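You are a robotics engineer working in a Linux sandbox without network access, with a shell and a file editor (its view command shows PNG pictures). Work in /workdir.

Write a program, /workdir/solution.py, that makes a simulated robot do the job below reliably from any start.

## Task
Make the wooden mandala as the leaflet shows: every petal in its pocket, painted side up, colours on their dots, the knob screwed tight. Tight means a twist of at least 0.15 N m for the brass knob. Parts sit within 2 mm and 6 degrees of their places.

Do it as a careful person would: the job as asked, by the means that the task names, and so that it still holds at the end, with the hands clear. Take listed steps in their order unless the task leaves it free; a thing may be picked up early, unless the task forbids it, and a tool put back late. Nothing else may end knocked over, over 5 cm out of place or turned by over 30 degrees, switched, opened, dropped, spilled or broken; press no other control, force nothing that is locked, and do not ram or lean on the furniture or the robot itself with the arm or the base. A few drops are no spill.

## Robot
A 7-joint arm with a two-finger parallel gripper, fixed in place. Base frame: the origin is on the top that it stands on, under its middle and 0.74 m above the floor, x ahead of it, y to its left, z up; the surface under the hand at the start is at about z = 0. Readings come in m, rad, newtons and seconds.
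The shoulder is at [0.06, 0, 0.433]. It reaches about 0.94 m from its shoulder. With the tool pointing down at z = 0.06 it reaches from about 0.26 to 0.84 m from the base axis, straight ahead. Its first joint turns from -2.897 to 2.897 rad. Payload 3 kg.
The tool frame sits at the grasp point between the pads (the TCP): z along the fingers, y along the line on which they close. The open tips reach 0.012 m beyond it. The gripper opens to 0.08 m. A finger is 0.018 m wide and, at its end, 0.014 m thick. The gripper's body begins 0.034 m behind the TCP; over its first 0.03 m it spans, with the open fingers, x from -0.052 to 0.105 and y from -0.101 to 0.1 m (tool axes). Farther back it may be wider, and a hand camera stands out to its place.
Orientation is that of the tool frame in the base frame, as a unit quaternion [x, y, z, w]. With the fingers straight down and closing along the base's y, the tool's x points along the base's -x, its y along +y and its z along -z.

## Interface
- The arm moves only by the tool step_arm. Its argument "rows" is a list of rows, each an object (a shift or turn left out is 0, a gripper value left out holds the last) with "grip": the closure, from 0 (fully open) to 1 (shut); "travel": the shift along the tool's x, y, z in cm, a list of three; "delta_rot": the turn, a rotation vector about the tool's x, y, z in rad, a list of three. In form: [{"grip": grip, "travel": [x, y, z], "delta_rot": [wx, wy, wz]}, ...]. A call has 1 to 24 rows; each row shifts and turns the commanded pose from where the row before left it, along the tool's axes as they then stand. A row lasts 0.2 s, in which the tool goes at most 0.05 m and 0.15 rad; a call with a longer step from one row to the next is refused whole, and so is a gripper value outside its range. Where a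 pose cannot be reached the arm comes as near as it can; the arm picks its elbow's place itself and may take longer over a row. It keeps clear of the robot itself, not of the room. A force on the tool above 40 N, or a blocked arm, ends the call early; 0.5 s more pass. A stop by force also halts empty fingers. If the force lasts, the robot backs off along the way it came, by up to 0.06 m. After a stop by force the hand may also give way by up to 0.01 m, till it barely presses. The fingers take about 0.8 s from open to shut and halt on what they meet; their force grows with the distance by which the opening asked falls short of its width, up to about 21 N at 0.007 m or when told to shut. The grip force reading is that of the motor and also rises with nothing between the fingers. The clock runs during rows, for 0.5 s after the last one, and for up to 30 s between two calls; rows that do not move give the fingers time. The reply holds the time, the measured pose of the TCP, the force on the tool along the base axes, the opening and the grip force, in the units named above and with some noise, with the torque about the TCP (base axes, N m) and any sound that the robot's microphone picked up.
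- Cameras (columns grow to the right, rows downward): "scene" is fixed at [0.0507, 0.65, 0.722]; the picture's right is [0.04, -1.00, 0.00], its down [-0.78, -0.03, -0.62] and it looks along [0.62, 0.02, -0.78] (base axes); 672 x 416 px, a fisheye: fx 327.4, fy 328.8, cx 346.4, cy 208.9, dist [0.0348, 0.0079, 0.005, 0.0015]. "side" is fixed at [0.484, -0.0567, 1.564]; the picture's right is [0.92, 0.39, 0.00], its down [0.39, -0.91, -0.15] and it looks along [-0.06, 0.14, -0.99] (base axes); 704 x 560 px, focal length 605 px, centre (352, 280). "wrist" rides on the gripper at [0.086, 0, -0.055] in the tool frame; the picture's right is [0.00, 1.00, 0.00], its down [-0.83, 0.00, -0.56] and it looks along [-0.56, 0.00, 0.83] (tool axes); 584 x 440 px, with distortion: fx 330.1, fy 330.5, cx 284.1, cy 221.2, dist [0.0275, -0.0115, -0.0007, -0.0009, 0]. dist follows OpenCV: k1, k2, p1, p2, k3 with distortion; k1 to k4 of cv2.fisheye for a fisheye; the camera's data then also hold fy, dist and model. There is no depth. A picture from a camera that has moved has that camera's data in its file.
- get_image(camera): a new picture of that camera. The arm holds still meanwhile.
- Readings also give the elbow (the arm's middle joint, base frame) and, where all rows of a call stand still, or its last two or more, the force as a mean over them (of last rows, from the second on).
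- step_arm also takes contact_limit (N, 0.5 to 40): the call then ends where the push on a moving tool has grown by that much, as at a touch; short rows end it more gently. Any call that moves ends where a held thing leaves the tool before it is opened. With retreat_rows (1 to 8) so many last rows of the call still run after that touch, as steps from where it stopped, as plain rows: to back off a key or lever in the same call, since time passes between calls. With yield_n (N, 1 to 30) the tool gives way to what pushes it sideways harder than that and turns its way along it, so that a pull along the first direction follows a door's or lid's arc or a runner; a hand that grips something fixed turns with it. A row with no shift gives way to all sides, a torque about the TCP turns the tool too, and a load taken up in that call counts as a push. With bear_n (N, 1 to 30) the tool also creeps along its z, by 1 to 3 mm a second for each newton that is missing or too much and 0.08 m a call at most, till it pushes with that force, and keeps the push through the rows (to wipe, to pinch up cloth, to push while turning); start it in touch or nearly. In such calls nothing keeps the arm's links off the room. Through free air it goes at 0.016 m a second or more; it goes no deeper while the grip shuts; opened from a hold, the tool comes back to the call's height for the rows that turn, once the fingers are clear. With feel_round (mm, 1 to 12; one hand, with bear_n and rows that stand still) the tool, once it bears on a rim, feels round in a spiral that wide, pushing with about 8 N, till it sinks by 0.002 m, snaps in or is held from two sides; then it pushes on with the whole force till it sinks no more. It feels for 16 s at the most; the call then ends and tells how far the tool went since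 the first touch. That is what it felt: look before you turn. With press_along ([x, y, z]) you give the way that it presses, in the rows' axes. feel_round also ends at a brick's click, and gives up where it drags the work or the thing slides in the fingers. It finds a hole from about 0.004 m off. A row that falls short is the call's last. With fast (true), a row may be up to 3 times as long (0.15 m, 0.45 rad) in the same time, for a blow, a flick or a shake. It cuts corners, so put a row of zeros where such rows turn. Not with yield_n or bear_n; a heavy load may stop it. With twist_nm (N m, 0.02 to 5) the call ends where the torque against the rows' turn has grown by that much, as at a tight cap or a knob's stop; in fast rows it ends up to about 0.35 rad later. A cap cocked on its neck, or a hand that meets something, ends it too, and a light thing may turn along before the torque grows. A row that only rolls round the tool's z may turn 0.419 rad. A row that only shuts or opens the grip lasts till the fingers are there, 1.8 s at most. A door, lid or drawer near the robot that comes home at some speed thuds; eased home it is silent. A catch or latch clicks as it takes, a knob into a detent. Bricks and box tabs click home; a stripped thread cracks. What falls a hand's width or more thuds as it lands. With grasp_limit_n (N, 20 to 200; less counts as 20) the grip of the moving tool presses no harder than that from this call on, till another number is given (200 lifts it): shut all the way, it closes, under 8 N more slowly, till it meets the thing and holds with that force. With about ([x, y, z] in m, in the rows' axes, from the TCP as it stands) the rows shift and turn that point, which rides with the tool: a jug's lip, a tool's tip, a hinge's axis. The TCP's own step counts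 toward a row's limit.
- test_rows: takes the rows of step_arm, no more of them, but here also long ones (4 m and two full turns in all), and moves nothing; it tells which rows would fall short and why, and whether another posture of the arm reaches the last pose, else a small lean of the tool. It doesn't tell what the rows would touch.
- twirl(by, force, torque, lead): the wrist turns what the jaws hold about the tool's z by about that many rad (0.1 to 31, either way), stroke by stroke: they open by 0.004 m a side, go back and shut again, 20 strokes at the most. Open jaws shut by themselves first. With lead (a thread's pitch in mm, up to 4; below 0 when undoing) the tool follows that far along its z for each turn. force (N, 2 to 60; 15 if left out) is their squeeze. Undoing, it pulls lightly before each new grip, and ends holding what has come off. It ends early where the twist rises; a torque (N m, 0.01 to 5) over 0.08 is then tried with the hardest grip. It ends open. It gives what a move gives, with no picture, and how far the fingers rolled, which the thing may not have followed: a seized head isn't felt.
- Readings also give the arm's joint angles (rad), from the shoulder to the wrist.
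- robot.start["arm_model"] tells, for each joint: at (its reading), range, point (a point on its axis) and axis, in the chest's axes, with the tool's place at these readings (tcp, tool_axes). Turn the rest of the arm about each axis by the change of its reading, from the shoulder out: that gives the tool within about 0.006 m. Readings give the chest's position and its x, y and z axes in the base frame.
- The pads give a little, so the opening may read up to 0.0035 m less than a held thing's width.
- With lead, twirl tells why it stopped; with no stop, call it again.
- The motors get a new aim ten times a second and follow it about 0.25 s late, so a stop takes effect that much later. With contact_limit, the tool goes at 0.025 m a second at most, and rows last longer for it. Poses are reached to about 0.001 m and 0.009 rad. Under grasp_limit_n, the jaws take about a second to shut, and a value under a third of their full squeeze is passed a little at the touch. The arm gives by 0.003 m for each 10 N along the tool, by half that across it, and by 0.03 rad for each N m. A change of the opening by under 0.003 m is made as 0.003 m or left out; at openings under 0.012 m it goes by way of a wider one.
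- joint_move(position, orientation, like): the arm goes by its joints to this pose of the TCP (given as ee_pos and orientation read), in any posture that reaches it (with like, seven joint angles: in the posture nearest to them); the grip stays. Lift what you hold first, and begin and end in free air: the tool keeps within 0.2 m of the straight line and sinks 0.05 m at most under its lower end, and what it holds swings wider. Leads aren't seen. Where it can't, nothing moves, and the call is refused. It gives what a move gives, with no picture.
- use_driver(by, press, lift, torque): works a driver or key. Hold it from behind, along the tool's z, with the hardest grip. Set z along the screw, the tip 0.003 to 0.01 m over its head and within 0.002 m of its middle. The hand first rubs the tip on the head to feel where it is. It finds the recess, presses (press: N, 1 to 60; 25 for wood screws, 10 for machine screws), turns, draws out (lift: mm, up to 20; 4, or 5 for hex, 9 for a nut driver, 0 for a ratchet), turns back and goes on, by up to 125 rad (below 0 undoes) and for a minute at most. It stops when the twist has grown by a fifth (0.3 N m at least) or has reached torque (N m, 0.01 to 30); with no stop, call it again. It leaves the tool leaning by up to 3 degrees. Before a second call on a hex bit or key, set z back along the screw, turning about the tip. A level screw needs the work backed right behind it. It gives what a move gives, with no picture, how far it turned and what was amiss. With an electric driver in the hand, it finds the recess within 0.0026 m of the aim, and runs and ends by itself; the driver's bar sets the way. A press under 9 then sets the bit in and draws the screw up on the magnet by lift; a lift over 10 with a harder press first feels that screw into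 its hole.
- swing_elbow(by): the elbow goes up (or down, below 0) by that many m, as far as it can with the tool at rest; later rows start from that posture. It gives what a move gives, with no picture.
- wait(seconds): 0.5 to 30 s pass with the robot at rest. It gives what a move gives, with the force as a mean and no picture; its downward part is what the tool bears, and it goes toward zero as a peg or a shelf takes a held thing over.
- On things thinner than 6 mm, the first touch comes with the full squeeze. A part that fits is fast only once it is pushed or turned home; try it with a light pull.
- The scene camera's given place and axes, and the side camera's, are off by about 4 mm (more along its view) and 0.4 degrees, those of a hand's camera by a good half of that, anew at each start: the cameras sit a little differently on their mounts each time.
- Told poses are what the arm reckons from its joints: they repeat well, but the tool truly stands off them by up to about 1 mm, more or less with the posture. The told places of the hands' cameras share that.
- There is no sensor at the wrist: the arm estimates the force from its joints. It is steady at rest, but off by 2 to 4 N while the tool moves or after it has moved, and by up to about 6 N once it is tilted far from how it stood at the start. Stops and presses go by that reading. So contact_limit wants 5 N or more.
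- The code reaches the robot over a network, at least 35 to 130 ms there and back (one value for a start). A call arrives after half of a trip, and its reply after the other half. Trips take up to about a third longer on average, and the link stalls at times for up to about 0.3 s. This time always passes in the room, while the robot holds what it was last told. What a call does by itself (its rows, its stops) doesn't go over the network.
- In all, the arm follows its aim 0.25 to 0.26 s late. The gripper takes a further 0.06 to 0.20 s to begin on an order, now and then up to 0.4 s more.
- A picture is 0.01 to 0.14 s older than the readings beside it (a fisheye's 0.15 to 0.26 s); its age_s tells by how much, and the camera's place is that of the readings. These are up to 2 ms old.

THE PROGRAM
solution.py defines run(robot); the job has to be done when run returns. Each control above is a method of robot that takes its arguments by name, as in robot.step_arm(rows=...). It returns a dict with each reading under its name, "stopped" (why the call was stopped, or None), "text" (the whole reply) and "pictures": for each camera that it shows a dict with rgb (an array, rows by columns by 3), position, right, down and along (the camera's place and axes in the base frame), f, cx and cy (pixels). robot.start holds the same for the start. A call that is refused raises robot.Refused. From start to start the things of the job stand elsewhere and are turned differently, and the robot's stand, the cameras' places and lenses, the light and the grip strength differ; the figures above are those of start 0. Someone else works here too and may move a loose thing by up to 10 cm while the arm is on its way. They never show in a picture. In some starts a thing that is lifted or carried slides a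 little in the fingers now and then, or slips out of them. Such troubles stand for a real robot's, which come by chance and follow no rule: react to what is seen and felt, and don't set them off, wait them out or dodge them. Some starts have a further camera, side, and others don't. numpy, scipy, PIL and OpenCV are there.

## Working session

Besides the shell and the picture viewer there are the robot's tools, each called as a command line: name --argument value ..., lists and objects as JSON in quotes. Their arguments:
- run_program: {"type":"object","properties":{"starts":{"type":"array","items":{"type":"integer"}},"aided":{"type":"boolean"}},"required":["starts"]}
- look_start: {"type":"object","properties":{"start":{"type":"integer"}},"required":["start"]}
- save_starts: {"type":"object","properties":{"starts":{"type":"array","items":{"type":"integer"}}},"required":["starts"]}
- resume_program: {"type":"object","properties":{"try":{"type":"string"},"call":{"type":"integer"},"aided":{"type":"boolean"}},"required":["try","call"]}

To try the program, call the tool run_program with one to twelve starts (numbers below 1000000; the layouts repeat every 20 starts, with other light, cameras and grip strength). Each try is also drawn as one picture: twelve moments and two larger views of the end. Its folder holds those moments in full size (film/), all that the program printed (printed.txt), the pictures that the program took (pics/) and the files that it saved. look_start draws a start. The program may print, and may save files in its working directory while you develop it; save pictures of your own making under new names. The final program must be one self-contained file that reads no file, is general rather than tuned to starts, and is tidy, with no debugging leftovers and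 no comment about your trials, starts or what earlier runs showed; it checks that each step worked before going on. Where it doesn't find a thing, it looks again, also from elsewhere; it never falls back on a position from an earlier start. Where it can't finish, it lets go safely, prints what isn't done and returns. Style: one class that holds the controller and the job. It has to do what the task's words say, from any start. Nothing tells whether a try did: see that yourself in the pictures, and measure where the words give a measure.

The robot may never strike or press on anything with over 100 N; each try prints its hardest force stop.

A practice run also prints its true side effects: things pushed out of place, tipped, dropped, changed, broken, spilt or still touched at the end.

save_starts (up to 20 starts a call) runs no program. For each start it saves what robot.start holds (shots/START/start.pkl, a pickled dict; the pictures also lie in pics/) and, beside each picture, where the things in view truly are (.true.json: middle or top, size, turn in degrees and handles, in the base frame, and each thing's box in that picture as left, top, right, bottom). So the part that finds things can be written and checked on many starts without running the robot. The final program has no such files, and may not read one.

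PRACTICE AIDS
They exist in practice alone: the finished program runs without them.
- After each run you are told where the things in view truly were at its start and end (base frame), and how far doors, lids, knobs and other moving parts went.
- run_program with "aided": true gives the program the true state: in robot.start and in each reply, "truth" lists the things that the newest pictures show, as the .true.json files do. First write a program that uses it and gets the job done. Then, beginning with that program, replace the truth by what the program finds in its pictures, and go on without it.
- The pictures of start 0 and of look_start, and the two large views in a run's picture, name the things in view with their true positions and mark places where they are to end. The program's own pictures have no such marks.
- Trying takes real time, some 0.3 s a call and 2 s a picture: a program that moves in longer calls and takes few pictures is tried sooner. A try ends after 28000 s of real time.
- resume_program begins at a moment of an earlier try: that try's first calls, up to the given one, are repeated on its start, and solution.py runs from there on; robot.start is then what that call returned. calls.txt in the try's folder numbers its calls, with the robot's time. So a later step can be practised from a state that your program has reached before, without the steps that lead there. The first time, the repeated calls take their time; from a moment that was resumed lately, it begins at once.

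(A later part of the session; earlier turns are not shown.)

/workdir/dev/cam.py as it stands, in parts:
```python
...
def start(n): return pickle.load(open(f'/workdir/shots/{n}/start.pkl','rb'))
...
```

View /workdir/v/a.png

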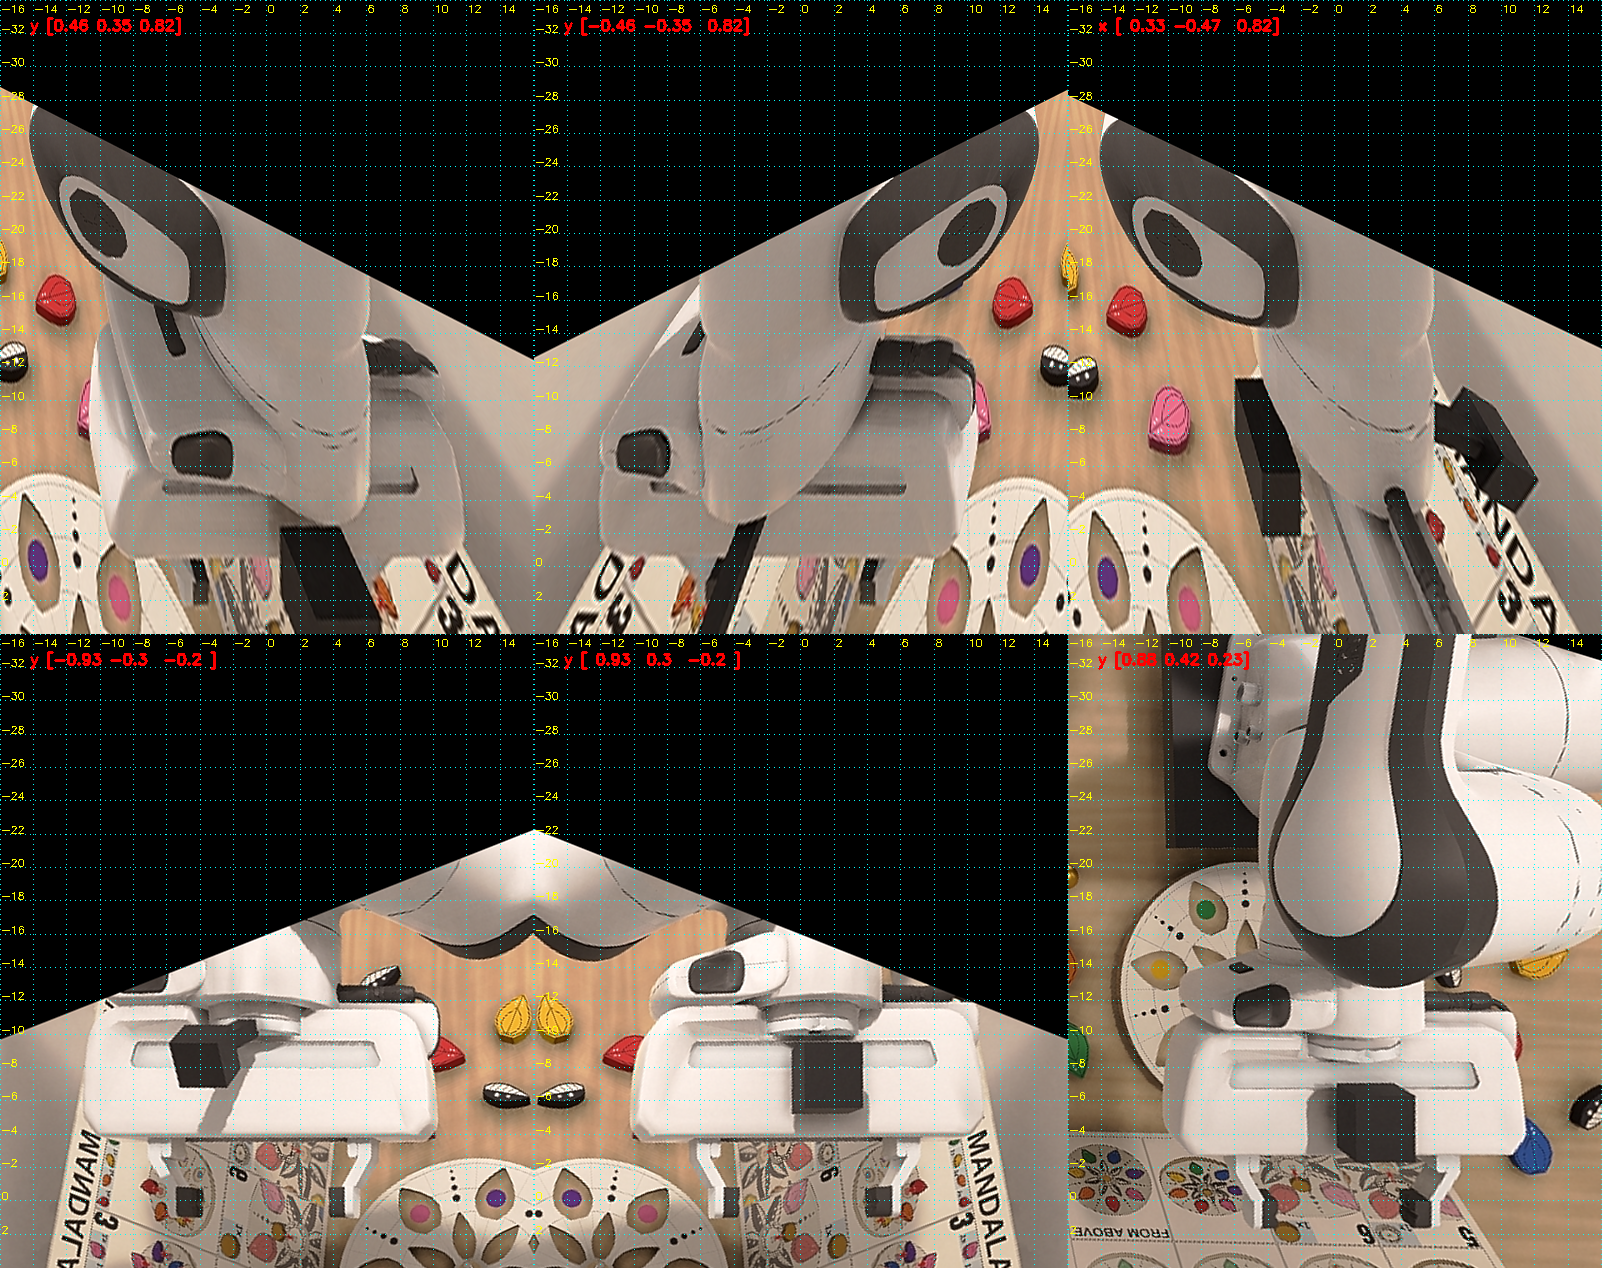

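```bash
cd /workdir; ls; ls dev runs; cat dev/cam.py dev/kin.py
```

```text
dev
pics
runs
shots
solution.py
start0
v
dev:
ba18.pkl
cam.py
exp_head.py
kin.py
m18.py
pocket0.npy
pocket1.npy
sheet.py
t1.py
t10.py
t11.py
t12.py
t13.py
t2.py
t3.py
t4.py
t5.py
t6.py
t7.py
t8.py
t9.py

runs:
002_start1
003_start1
004_start18
005_start18
006_start18
007_start1
import numpy as np, cv2, json, pickle
class Cam:
    def __init__(s,p):
        s.p=np.array(p['position'],float)
        R=np.array([p['right'],p['down'],p['along']],float).T
        u,_,vt=np.linalg.svd(R); s.R=u@vt
        s.K=np.array([[p['f'],0,p['cx']],[0,p.get('fy',p['f']),p['cy']],[0,0,1.]])
        s.model=p.get('model'); s.dist=np.array(p.get('dist',[0,0,0,0,0]),float)
        s.rgb=p.get('rgb')
    def project(s,X):
        X=np.asarray(X,float); c=(X-s.p)@s.R
        z=np.maximum(c[...,2],1e-6)
        x=c[...,0]/z; y=c[...,1]/z; r2=x*x+y*y; d=s.dist
        if s.model=='fisheye':
            r=np.sqrt(r2)+1e-12; t=np.arctan(r); t2=t*t
            k=t*(1+t2*(d[0]+t2*(d[1]+t2*(d[2]+t2*d[3]))))/r
            xd,yd=x*k,y*k
        else:
            k=1+r2*(d[0]+r2*(d[1]+r2*d[4]))
            xd=x*k+2*d[2]*x*y+d[3]*(r2+2*x*x); yd=y*k+d[2]*(r2+2*y*y)+2*d[3]*x*y
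        return np.stack([s.K[0,0]*xd+s.K[0,2],s.K[1,1]*yd+s.K[1,2]],-1)
    def rays(s,uv):
        uv=np.asarray(uv,float).reshape(-1,1,2)
        n=(cv2.fisheye.undistortPoints(uv,s.K,s.dist) if s.model=='fisheye' else cv2.undistortPoints(uv,s.K,s.dist)).reshape(-1,2)
        return np.c_[n,np.ones(len(n))]@s.R.T
    def onz(s,uv,z):
        r=s.rays(uv); return s.p+r*((z-s.p[2])/r[:,2])[:,None]
    def ortho(s,x0,x1,y0,y1,z,res):
        xs=np.arange(x0,x1,res); ys=np.arange(y1,y0,-res)
        X,Y=np.meshgrid(xs,ys)
        uv=s.project(np.stack([X,Y,np.full_like(X,z)],-1)).astype(np.float32)
        return cv2.remap(s.rgb,uv[...,0],uv[...,1],cv2.INTER_CUBIC)
def start(n): return pickle.load(open(f'/workdir/shots/{n}/start.pkl','rb'))
def truth(n): return json.load(open(f'/workdir/shots/{n}/pics/000_side.true.json'))['things']
def load(path):
    p=json.load(open(path+'.json')); p['rgb']=cv2.imread(path+'.png')[...,::-1].copy(); return p
def save(path,rgb): cv2.imwrite(path,np.ascontiguousarray(rgb[...,::-1]))
def tri(cs,uvs):
    A=np.zeros((3,3));b=np.zeros(3)
    for c,uv in zip(cs,uvs):
        r=c.rays(uv)[0]; r/=np.linalg.norm(r); M=np.eye(3)-np.outer(r,r); A+=M; b+=M@c.p
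    X=np.linalg.solve(A,b)
    return X,[np.round(c.project(X)-uv,1) for c,uv in zip(cs,uvs)]
import numpy as np
from scipy.spatial.transform import Rotation as Rot
LO=np.array([-2.86234,-1.72788,-2.86234,0.10472,-2.86234,-0.57596,-3.64774]); HI=np.array([2.86234,1.72788,2.86234,3.03687,2.86234,3.12414,2.07694])
S=np.array([0.06,0,0.433]); A=np.array([0.0825,0,0.316]); B=np.array([-0.0825,0,0.384]); C=np.array([-0.088,0,0.207])
def rz(a):
    a=np.asarray(a,float); c,s=np.cos(a),np.sin(a); M=np.zeros(a.shape+(3,3)); M[...,0,0]=c;M[...,0,1]=-s;M[...,1,0]=s;M[...,1,1]=c;M[...,2,2]=1; return M
def ry(a):
    a=np.asarray(a,float); c,s=np.cos(a),np.sin(a); M=np.zeros(a.shape+(3,3)); M[...,0,0]=c;M[...,0,2]=s;M[...,2,0]=-s;M[...,2,2]=c;M[...,1,1]=1; return M
def frames(q):
    q=np.asarray(q,float); Rs=[]; R=np.eye(3)
    for i in range(7):
        R=R@(ry if i%2 else rz)(q[...,i]); Rs.append(R)
    E=S+Rs[2]@A; W=E+Rs[3]@B; T=W+Rs[5]@C
    S_=np.broadcast_to(S,E.shape)
    return Rs,[S_,S_,S_,E,W,W,T]
def wrap(a): return (a+np.pi)%(2*np.pi)-np.pi
def ik(p,R,n=120):
    q7=np.linspace(LO[6],HI[6],n); R6=R@rz(-q7); W=p-R6@C-S; d2=(W*W).sum(1)
    ca=A@B; sa=A[0]*B[2]-A[2]*B[0]
    k=(d2-A@A-B@B)/2/np.hypot(ca,sa)
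    with np.errstate(invalid='ignore'):
        q4=np.arctan2(sa,ca)+np.arccos(k)
        w4=ry(-q4)@A+B; u=np.einsum('nji,nj->ni',R6,W)
        g=np.arccos(w4[:,2]/np.hypot(u[:,0],u[:,2])); h=np.arctan2(-u[:,0],u[:,2])
    out=[]
    for q6 in (h+g,h-g):
        q6=wrap(q6-1.3)+1.3
        R5=R6@ry(-q6); w5=np.einsum('nji,nj->ni',R5,W)
        q5=wrap(np.arctan2(w4[:,1],w4[:,0])-np.arctan2(w5[:,1],w5[:,0]))
        R3=R5@rz(-q5)@ry(-q4)
        q2=np.arccos(np.clip(R3[:,2,2],-1,1)); q1=np.arctan2(R3[:,1,2],R3[:,0,2]); q3=np.arctan2(R3[:,2,1],-R3[:,2,0])
        out+= [np.c_[q1,q2,q3,q4,q5,q6,q7],np.c_[wrap(q1+np.pi),-q2,wrap(q3+np.pi),q4,q5,q6,q7]]
    q=np.vstack(out)
    return q[((q>LO+0.03)&(q<HI-0.03)).all(1)]
def down(yaw,pitch=0.0):
    return rz(yaw)@ry(pitch)@np.diag([-1.,1,-1])
```

```bash
cd /workdir; cat dev/exp_head.py dev/m18.py dev/sheet.py dev/t6.py; cat solution.py | head -150
```

```text
import pickle
class X:
    def __init__(s,robot): s.robot=robot; s.r=robot.start; s.log=[]
    def pose(s): return np.array(s.r['ee_pos']),Rot.from_quat(s.r['orientation']).as_matrix()
    def show(s,tag,p=None,R=None):
        P,Q=s.pose(); r=s.r
        e='' if p is None else f'err {np.round((P-p)*1e3,2)} {np.round(Rot.from_matrix(Q@R.T).as_rotvec()*1e3,1)}'
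        extra=[l for l in r['text'].split('\n') if l.split(':')[0] not in ('clock','ee_pos','orientation','force','moment','finger_gap','grasp_force','joint angles','elbow','chest position','chest axes',"joints allow a turn about the tool's z of")]
        print(tag,r['clock'],r['ee_pos'],e,'F',r['force'],r['moment'],'gap',r['finger_gap'],r['grasp_force'],r['stopped'],extra)
    def go(s,p,R,tag='go'):
        p=np.array(p,float); q=ik(p,R,400); Rs,P=frames(q)
        q=q[np.argmin(0.15*np.abs(q-s.r['joint angles']).max(1)+0.3*np.abs(q[:,2])-4*P[3][:,2]+0.2*abs(q[:,4]))]
        s.r=s.robot.joint_move(position=p.tolist(),orientation=Rot.from_matrix(R).as_quat().tolist(),like=q.tolist()); s.show(tag,p,R)
    def lin(s,p,R,step=0.02,tag='lin',hold=0,**kw):
        p=np.array(p,float); P,Q=s.pose(); w=Rot.from_matrix(Q.T@R).as_rotvec()
        n=int(max(1,np.ceil(np.linalg.norm(p-P)/step),np.ceil(np.linalg.norm(w)/0.1))); rows=[]
        for i in range(n):
            rows.append({'travel':((Q@Rot.from_rotvec(w*i/n).as_matrix()).T@(p-P)/n*100).tolist(),'delta_rot':(w/n).tolist()})
        s.r=s.robot.step_arm(rows=rows+[{}]*hold,**kw); s.show(tag,p,R)
    def grip(s,g,**kw): s.r=s.robot.step_arm(rows=[{'grip':g}],**kw); s.show(f'grip {g}')
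    def pic(s,tag):
        g=s.robot.get_image(camera='wrist'); s.log.append((tag,s.r,g['pictures']['wrist'],g.get('truth'))); pickle.dump(s.log,open('log.pkl','wb'))
        return g
from cam import *
from scipy.spatial.transform import Rotation as Rot
log=pickle.load(open('../runs/004_start18/log.pkl','rb')); v=pickle.load(open('ba18.pkl','rb'))
def cam(i):
    c=Cam(log[i][2]); c.p=c.p+c.R@v[8:11]; c.R=c.R@Rot.from_rotvec(v[11:14]).as_matrix()
    c.K[0,0]*=1+v[14]; c.K[1,1]*=1+v[14]; c.K[0,2]+=v[15]*100; c.K[1,2]+=v[16]*100; c.dist[0]+=v[17]
    if i<18: c.p=c.p+v[18+6*i:21+6*i]; c.R=c.R@Rot.from_rotvec(v[21+6*i:24+6*i]).as_matrix()
    return c
def patch(c,o,yaw,x0,x1,y0,y1,z,res):
    X,Y=np.meshgrid(np.arange(x0,x1,res),np.arange(y1,y0,-res))
    P=np.stack([o[0]+np.cos(yaw)*X-np.sin(yaw)*Y,o[1]+np.sin(yaw)*X+np.cos(yaw)*Y,z+0*X],-1)
    uv=c.project(P).astype(np.float32)
    im=cv2.remap(c.rgb,uv[...,0],uv[...,1],cv2.INTER_CUBIC).astype(np.float32)
    im[(uv[...,0]<1)|(uv[...,0]>582)|(uv[...,1]<1)|(uv[...,1]>438)|((uv[...,1]>305)&(abs(uv[...,0]-284)>110))]=np.nan
    return im
def grid(im,x0,y1,res,step=0.005):
    im=np.nan_to_num(im).clip(0,255).astype(np.uint8).copy(); h,w=im.shape[:2]
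    for k in range(-100,100):
        u=int(round((k*step-x0)/res)); 
        if 0<=u<w:
            im[::6,u]=(0,255,255)
            if k%2==0: cv2.putText(im,str(int(round(k*step*1000))),(u+2,12),0,0.4,(0,255,255),1)
        u=int(round((y1-k*step)/res))
        if 0<=u<h:
            im[u,::6]=(0,255,255)
            if k%2==0: cv2.putText(im,str(int(round(k*step*1000))),(2,u-2),0,0.4,(0,255,255),1)
    return im
import sys
from cam import *
log=pickle.load(open(f'../runs/{sys.argv[1]}/log.pkl','rb')); idx=[int(a) for a in sys.argv[2].split(',')]; f=float(sys.argv[3]); n=int(sys.argv[4])
ims=[]
for i in idx:
    l=log[i]; im=cv2.resize(l[2]['rgb'],None,fx=f,fy=f,interpolation=cv2.INTER_AREA); cv2.putText(im,f'{i} {l[0]}',(3,18),0,0.6,(255,255,0),2); ims.append(im)
while len(ims)%n: ims.append(ims[0]*0)
save('../v/a.png',np.vstack([np.hstack(ims[k:k+n]) for k in range(0,len(ims),n)]))
from cam import *
from scipy.optimize import least_squares
from scipy.spatial.transform import Rotation as Rot
log=pickle.load(open('../runs/004_start18/log.pkl','rb'))
def blobs(rgb):
    g=cv2.GaussianBlur(rgb.astype(np.float32).mean(2),(0,0),0.6)
    bg=cv2.morphologyEx(g,cv2.MORPH_CLOSE,cv2.getStructuringElement(cv2.MORPH_ELLIPSE,(31,31)))
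    r=g/bg
    n,lab,st,ce=cv2.connectedComponentsWithStats((r<0.6).astype(np.uint8))
    out=[]
    for i in range(1,n):
        x,y,w,h,a=st[i]
        if a<4 or a>500 or a<0.6*w*h or x<4 or y<4 or x+w>580 or y+h>436: continue
        sl=np.s_[y-3:y+h+3,x-3:x+w+3]; m=cv2.dilate((lab[sl]==i).astype(np.uint8),np.ones((3,3)),iterations=2)
        ring=g[sl][m==0]
        if ring.std()>0.08*ring.mean(): continue
        W=np.clip((np.median(ring)*0.9-g[sl]),0,None)*m
        if W.sum()<=0: continue
        yy,xx=np.mgrid[sl]
        out.append(((W*xx).sum()/W.sum(),(W*yy).sum()/W.sum(),a))
    return np.array(out)
cs=[Cam(l[2]) for l in log[:18]]; B=[blobs(c.rgb) for c in cs]
P=cs[1].onz(B[1][:,:2],0.02); P=P[np.hypot(P[:,0]-0.41,P[:,1]-0.04)<0.14]
def f(x): 
    r=np.hypot(P[:,0]-x[0],P[:,1]-x[1]); a=np.arctan2(P[:,1]-x[1],P[:,0]-x[0]); return r*np.sin(7*(a-x[2]))/7
best=min((least_squares(f,[0.41,0.04,a],loss='soft_l1',f_scale=1e-3) for a in (0.1,0.3,0.5,0.7)),key=lambda s:s.cost); x=best.x
a=np.arctan2(P[:,1]-x[1],P[:,0]-x[0])
if np.cos(7*(a-x[2])).mean()<0: x[2]+=np.pi/7
r=np.sort(np.hypot(P[:,0]-x[0],P[:,1]-x[1])); print(x,np.round(r,4))
rad=[np.median(r[k*len(r)//4:(k+1)*len(r)//4]) for k in range(4)]
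def model(v):
    a=v[2]+np.arange(7)[:,None]*2*np.pi/7; r=v[4:8][None]
    return np.stack([v[0]+r*np.cos(a),v[1]+r*np.sin(a),v[3]+0*r*a],-1).reshape(-1,3)
def cam(i,v):
    c=Cam(log[i][2]); c.p=c.p+c.R@v[8:11]; c.R=c.R@Rot.from_rotvec(v[11:14]).as_matrix()
    c.K[0,0]*=1+v[14]; c.K[1,1]*=1+v[14]; c.K[0,2]+=v[15]*100; c.K[1,2]+=v[16]*100; c.dist[0]+=v[17]
    if len(v)>18: c.p=c.p+v[18+6*i:21+6*i]; c.R=c.R@Rot.from_rotvec(v[21+6*i:24+6*i]).as_matrix()
    return c
v=np.r_[x,0.02,rad,np.zeros(10)]
for it,(tol,intr,per) in enumerate([(9,0,0),(6,0,0),(3,0,0),(3,1,0),(3,0,1),(3,1,1)]):
    if per and len(v)==18: v=np.r_[v,np.zeros(6*18)]
    obs=[]
    for i in range(18):
        uv=cam(i,v).project(model(v)); D=np.linalg.norm(uv[:,None]-B[i][None,:,:2],axis=2); j=D.argmin(1); ok=D.min(1)<tol
        obs.append((np.where(ok)[0],B[i][j[ok],:2]))
    def res(v,pr=True):
        M=model(v); e=[(cam(i,v).project(M[k])-u).ravel() for i,(k,u) in enumerate(obs)]
        if pr: e+=[v[14:18]*(1 if intr else 1e4),v[18:]*0.1/0.0005]
        return np.concatenate(e)
    v=least_squares(res,v,loss='soft_l1',f_scale=0.3,x_scale=1e-3).x
    e=res(v,False); print(len(e)//2,'rms',e.std().round(3),'board',np.round(v[:8],5),'he mm',np.round(v[8:11]*1e3,2),np.round(np.degrees(v[11:14]),3),'intr',np.round(v[14:18],4))
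    if it==5: pickle.dump(v,open('ba18.pkl','wb'))
print(np.round(v[18:].reshape(-1,6)*1e3,2))
import numpy as np
from scipy.spatial.transform import Rotation as Rot
LO=np.array([-2.86234,-1.72788,-2.86234,0.10472,-2.86234,-0.57596,-3.64774]); HI=np.array([2.86234,1.72788,2.86234,3.03687,2.86234,3.12414,2.07694])
S=np.array([0.06,0,0.433]); A=np.array([0.0825,0,0.316]); B=np.array([-0.0825,0,0.384]); C=np.array([-0.088,0,0.207])
def rz(a):
    a=np.asarray(a,float); c,s=np.cos(a),np.sin(a); M=np.zeros(a.shape+(3,3)); M[...,0,0]=c;M[...,0,1]=-s;M[...,1,0]=s;M[...,1,1]=c;M[...,2,2]=1; return M
def ry(a):
    a=np.asarray(a,float); c,s=np.cos(a),np.sin(a); M=np.zeros(a.shape+(3,3)); M[...,0,0]=c;M[...,0,2]=s;M[...,2,0]=-s;M[...,2,2]=c;M[...,1,1]=1; return M
def frames(q):
    q=np.asarray(q,float); Rs=[]; R=np.eye(3)
    for i in range(7):
        R=R@(ry if i%2 else rz)(q[...,i]); Rs.append(R)
    E=S+Rs[2]@A; W=E+Rs[3]@B; T=W+Rs[5]@C
    S_=np.broadcast_to(S,E.shape)
    return Rs,[S_,S_,S_,E,W,W,T]
def wrap(a): return (a+np.pi)%(2*np.pi)-np.pi
def ik(p,R,n=120):
    q7=np.linspace(LO[6],HI[6],n); R6=R@rz(-q7); W=p-R6@C-S; d2=(W*W).sum(1)
    ca=A@B; sa=A[0]*B[2]-A[2]*B[0]
    k=(d2-A@A-B@B)/2/np.hypot(ca,sa)
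    with np.errstate(invalid='ignore'):
        q4=np.arctan2(sa,ca)+np.arccos(k)
        w4=ry(-q4)@A+B; u=np.einsum('nji,nj->ni',R6,W)
        g=np.arccos(w4[:,2]/np.hypot(u[:,0],u[:,2])); h=np.arctan2(-u[:,0],u[:,2])
    out=[]
    for q6 in (h+g,h-g):
        q6=wrap(q6-1.3)+1.3
        R5=R6@ry(-q6); w5=np.einsum('nji,nj->ni',R5,W)
        q5=wrap(np.arctan2(w4[:,1],w4[:,0])-np.arctan2(w5[:,1],w5[:,0]))
        R3=R5@rz(-q5)@ry(-q4)
        q2=np.arccos(np.clip(R3[:,2,2],-1,1)); q1=np.arctan2(R3[:,1,2],R3[:,0,2]); q3=np.arctan2(R3[:,2,1],-R3[:,2,0])
        out+= [np.c_[q1,q2,q3,q4,q5,q6,q7],np.c_[wrap(q1+np.pi),-q2,wrap(q3+np.pi),q4,q5,q6,q7]]
    q=np.vstack(out)
    return q[((q>LO+0.03)&(q<HI-0.03)).all(1)]
def down(yaw,pitch=0.0):
    return rz(yaw)@ry(pitch)@np.diag([-1.,1,-1])
import pickle
class X:
    def __init__(s,robot): s.robot=robot; s.r=robot.start; s.log=[]
    def pose(s): return np.array(s.r['ee_pos']),Rot.from_quat(s.r['orientation']).as_matrix()
    def show(s,tag,p=None,R=None):
        P,Q=s.pose(); r=s.r
        e='' if p is None else f'err {np.round((P-p)*1e3,2)} {np.round(Rot.from_matrix(Q@R.T).as_rotvec()*1e3,1)}'
        extra=[l for l in r['text'].split('\n') if l.split(':')[0] not in ('clock','ee_pos','orientation','force','moment','finger_gap','grasp_force','joint angles','elbow','chest position','chest axes',"joints allow a turn about the tool's z of")]
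        print(tag,r['clock'],r['ee_pos'],e,'F',r['force'],r['moment'],'gap',r['finger_gap'],r['grasp_force'],r['stopped'],extra)
    def go(s,p,R,tag='go'):
        p=np.array(p,float); q=ik(p,R,400); Rs,P=frames(q)
        q=q[np.argmin(0.15*np.abs(q-s.r['joint angles']).max(1)+0.3*np.abs(q[:,2])-4*P[3][:,2]+0.2*abs(q[:,4]))]
        s.r=s.robot.joint_move(position=p.tolist(),orientation=Rot.from_matrix(R).as_quat().tolist(),like=q.tolist()); s.show(tag,p,R)
    def lin(s,p,R,step=0.02,tag='lin',hold=0,**kw):
        p=np.array(p,float); P,Q=s.pose(); w=Rot.from_matrix(Q.T@R).as_rotvec()
        n=int(max(1,np.ceil(np.linalg.norm(p-P)/step),np.ceil(np.linalg.norm(w)/0.1))); rows=[]
        for i in range(n):
            rows.append({'travel':((Q@Rot.from_rotvec(w*i/n).as_matrix()).T@(p-P)/n*100).tolist(),'delta_rot':(w/n).tolist()})
        s.r=s.robot.step_arm(rows=rows+[{}]*hold,**kw); s.show(tag,p,R)
    def grip(s,g,**kw): s.r=s.robot.step_arm(rows=[{'grip':g}],**kw); s.show(f'grip {g}')
    def pic(s,tag):
        g=s.robot.get_image(camera='wrist'); s.log.append((tag,s.r,g['pictures']['wrist'],g.get('truth'))); pickle.dump(s.log,open('log.pkl','wb'))
        return g
def run(robot):
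    x=X(robot); c=robot.start['pictures']['side']; P=c['position']; log=[]
    p=np.array([0.36,-0.16,0.50])
    d=P-p; d/=np.linalg.norm(d)
    def shot(R,tag):
        q=ik(p,R,400)
        if not len(q): print('no ik',tag); return
        try: x.go(p,R,tag)
        except robot.Refused as e: print(e); return
        for cam in ('side','scene'):
            log.append((tag,x.r,robot.get_image(camera=cam)['pictures'][cam]))
    for yaw,pitch in [(0,0),(-1.57,0),(0,-0.8),(1.57,0),(3.1,0),(1.57,1.2),(-1.57,-1.2),(0,-1.5)]:
        shot(down(yaw,pitch),f'{yaw} {pitch}')
    pickle.dump(log,open('log.pkl','wb'))
```

View /workdir/start0/pics/000_side.png

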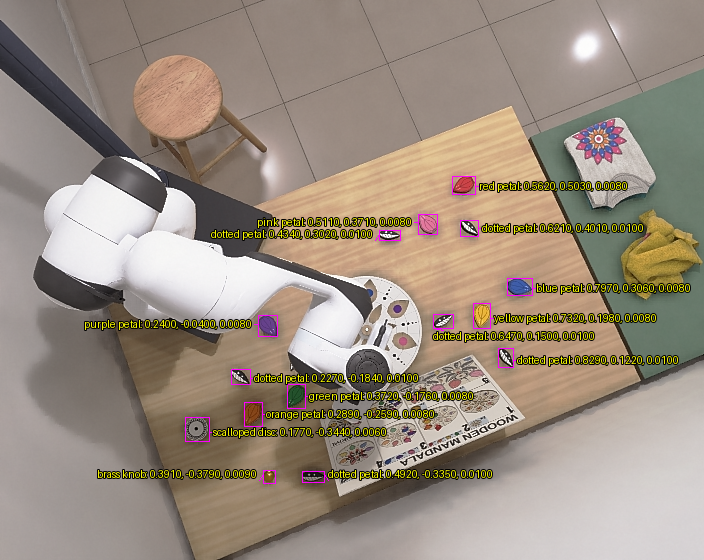

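View /workdir/start0/pics/000_scene.png

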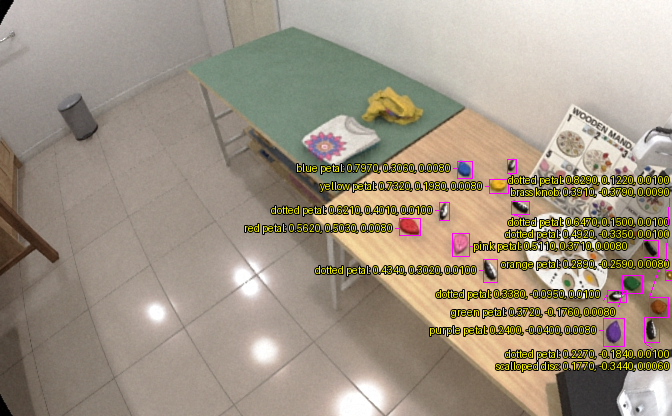

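```bash
cd /workdir/dev; python sheet.py 004_start18 0,1,2,5,9,13,18,19,21,24,34,37 0.7 4; python - <<'E'
from cam import *
for n in range(20):
    s=start(n); print(n, list(s['pictures']), s['ee_pos'], s['pictures']['scene']['position'], s['pictures']['scene']['along'], s['pictures']['scene'].get('model'), s['pictures']['scene']['rgb'].shape)
E
```

```text
0 ['scene', 'wrist', 'side'] [0.5045, -0.0505, 0.3238] [0.0507 0.65   0.722 ] [ 0.6195  0.0248 -0.7846] fisheye (416, 672, 3)
1 ['scene', 'wrist', 'side'] [0.4798, -0.1116, 0.3151] [ 0.2197 -0.4996  0.5619] [-0.2271  0.3578 -0.9057] fisheye (416, 672, 3)
2 ['scene', 'wrist', 'side'] [0.5461, 0.1222, 0.2602] [0.3993 0.6494 0.7222] [-0.508  -0.4966 -0.7038] fisheye (416, 672, 3)
3 ['scene', 'wrist', 'side'] [0.5263, -0.1907, 0.2572] [0.2204 0.6491 0.5624] [ 0.3707 -0.7701 -0.5192] fisheye (416, 672, 3)
4 ['scene', 'wrist', 'side'] [0.2385, -0.4223, 0.2553] [ 0.2203 -0.4992  0.7222] [ 0.2348  0.6477 -0.7248] fisheye (416, 672, 3)
5 ['scene', 'wrist', 'side'] [0.2961, 0.2793, 0.3507] [0.051  0.4999 0.5623] [ 0.7885 -0.0925 -0.6081] fisheye (416, 672, 3)
6 ['scene', 'wrist', 'side'] [0.3327, -0.3888, 0.2638] [ 0.0504 -0.4992  0.5622] [ 0.387   0.681  -0.6216] fisheye (416, 672, 3)
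7 ['scene', 'wrist', 'side'] [0.5114, -0.2284, 0.2652] [0.2198 0.4996 0.5618] [-0.143  -0.3141 -0.9386] fisheye (416, 672, 3)
8 ['scene', 'wrist', 'side'] [0.3016, 0.43, 0.324] [0.0509 0.65   0.5622] [ 0.7392  0.0182 -0.6732] fisheye (416, 672, 3)
9 ['scene', 'wrist', 'side'] [0.5069, 0.2374, 0.327] [0.2197 0.4991 0.7222] [-0.191  -0.7161 -0.6714] fisheye (416, 672, 3)
10 ['scene', 'wrist', 'side'] [0.4212, -0.2402, 0.3172] [ 0.05   -0.4991  0.5622] [ 0.014   0.7203 -0.6936] fisheye (416, 672, 3)
11 ['scene', 'wrist', 'side'] [0.3457, 0.3249, 0.32] [0.2208 0.4992 0.5625] [ 0.6216 -0.6434 -0.4469] fisheye (416, 672, 3)
12 ['scene', 'wrist', 'side'] [0.485, -0.0038, 0.318] [ 0.2196 -0.4996  0.562 ] [-0.3455  0.3324 -0.8776] fisheye (416, 672, 3)
13 ['scene', 'wrist', 'side'] [0.2541, 0.378, 0.276] [0.4    0.6495 0.5609] [-0.0056 -0.3588 -0.9334] fisheye (416, 672, 3)
14 ['scene', 'wrist', 'side'] [0.1486, 0.4832, 0.3313] [0.4003 0.6494 0.5621] [ 0.2232 -0.5271 -0.82  ] fisheye (416, 672, 3)
15 ['scene', 'wrist', 'side'] [0.5137, 0.2128, 0.313] [0.0512 0.4998 0.5627] [ 0.9396 -0.1218 -0.3199] fisheye (416, 672, 3)
16 ['scene', 'wrist', 'side'] [0.4744, -0.1013, 0.3039] [0.05   0.4995 0.7219] [ 0.0333 -0.4066 -0.913 ] fisheye (416, 672, 3)
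17 ['scene', 'wrist', 'side'] [0.3063, -0.3735, 0.3318] [0.4001 0.4999 0.7218] [ 0.1035 -0.1272 -0.9865] fisheye (416, 672, 3)
18 ['scene', 'wrist', 'side'] [0.4964, 0.2393, 0.3259] [0.3995 0.4996 0.562 ] [-0.4031 -0.3411 -0.8492] fisheye (416, 672, 3)
19 ['scene', 'wrist', 'side'] [0.2072, -0.4387, 0.2438] [0.4006 0.6493 0.5623] [ 0.5156 -0.571  -0.6389] fisheye (416, 672, 3)
```

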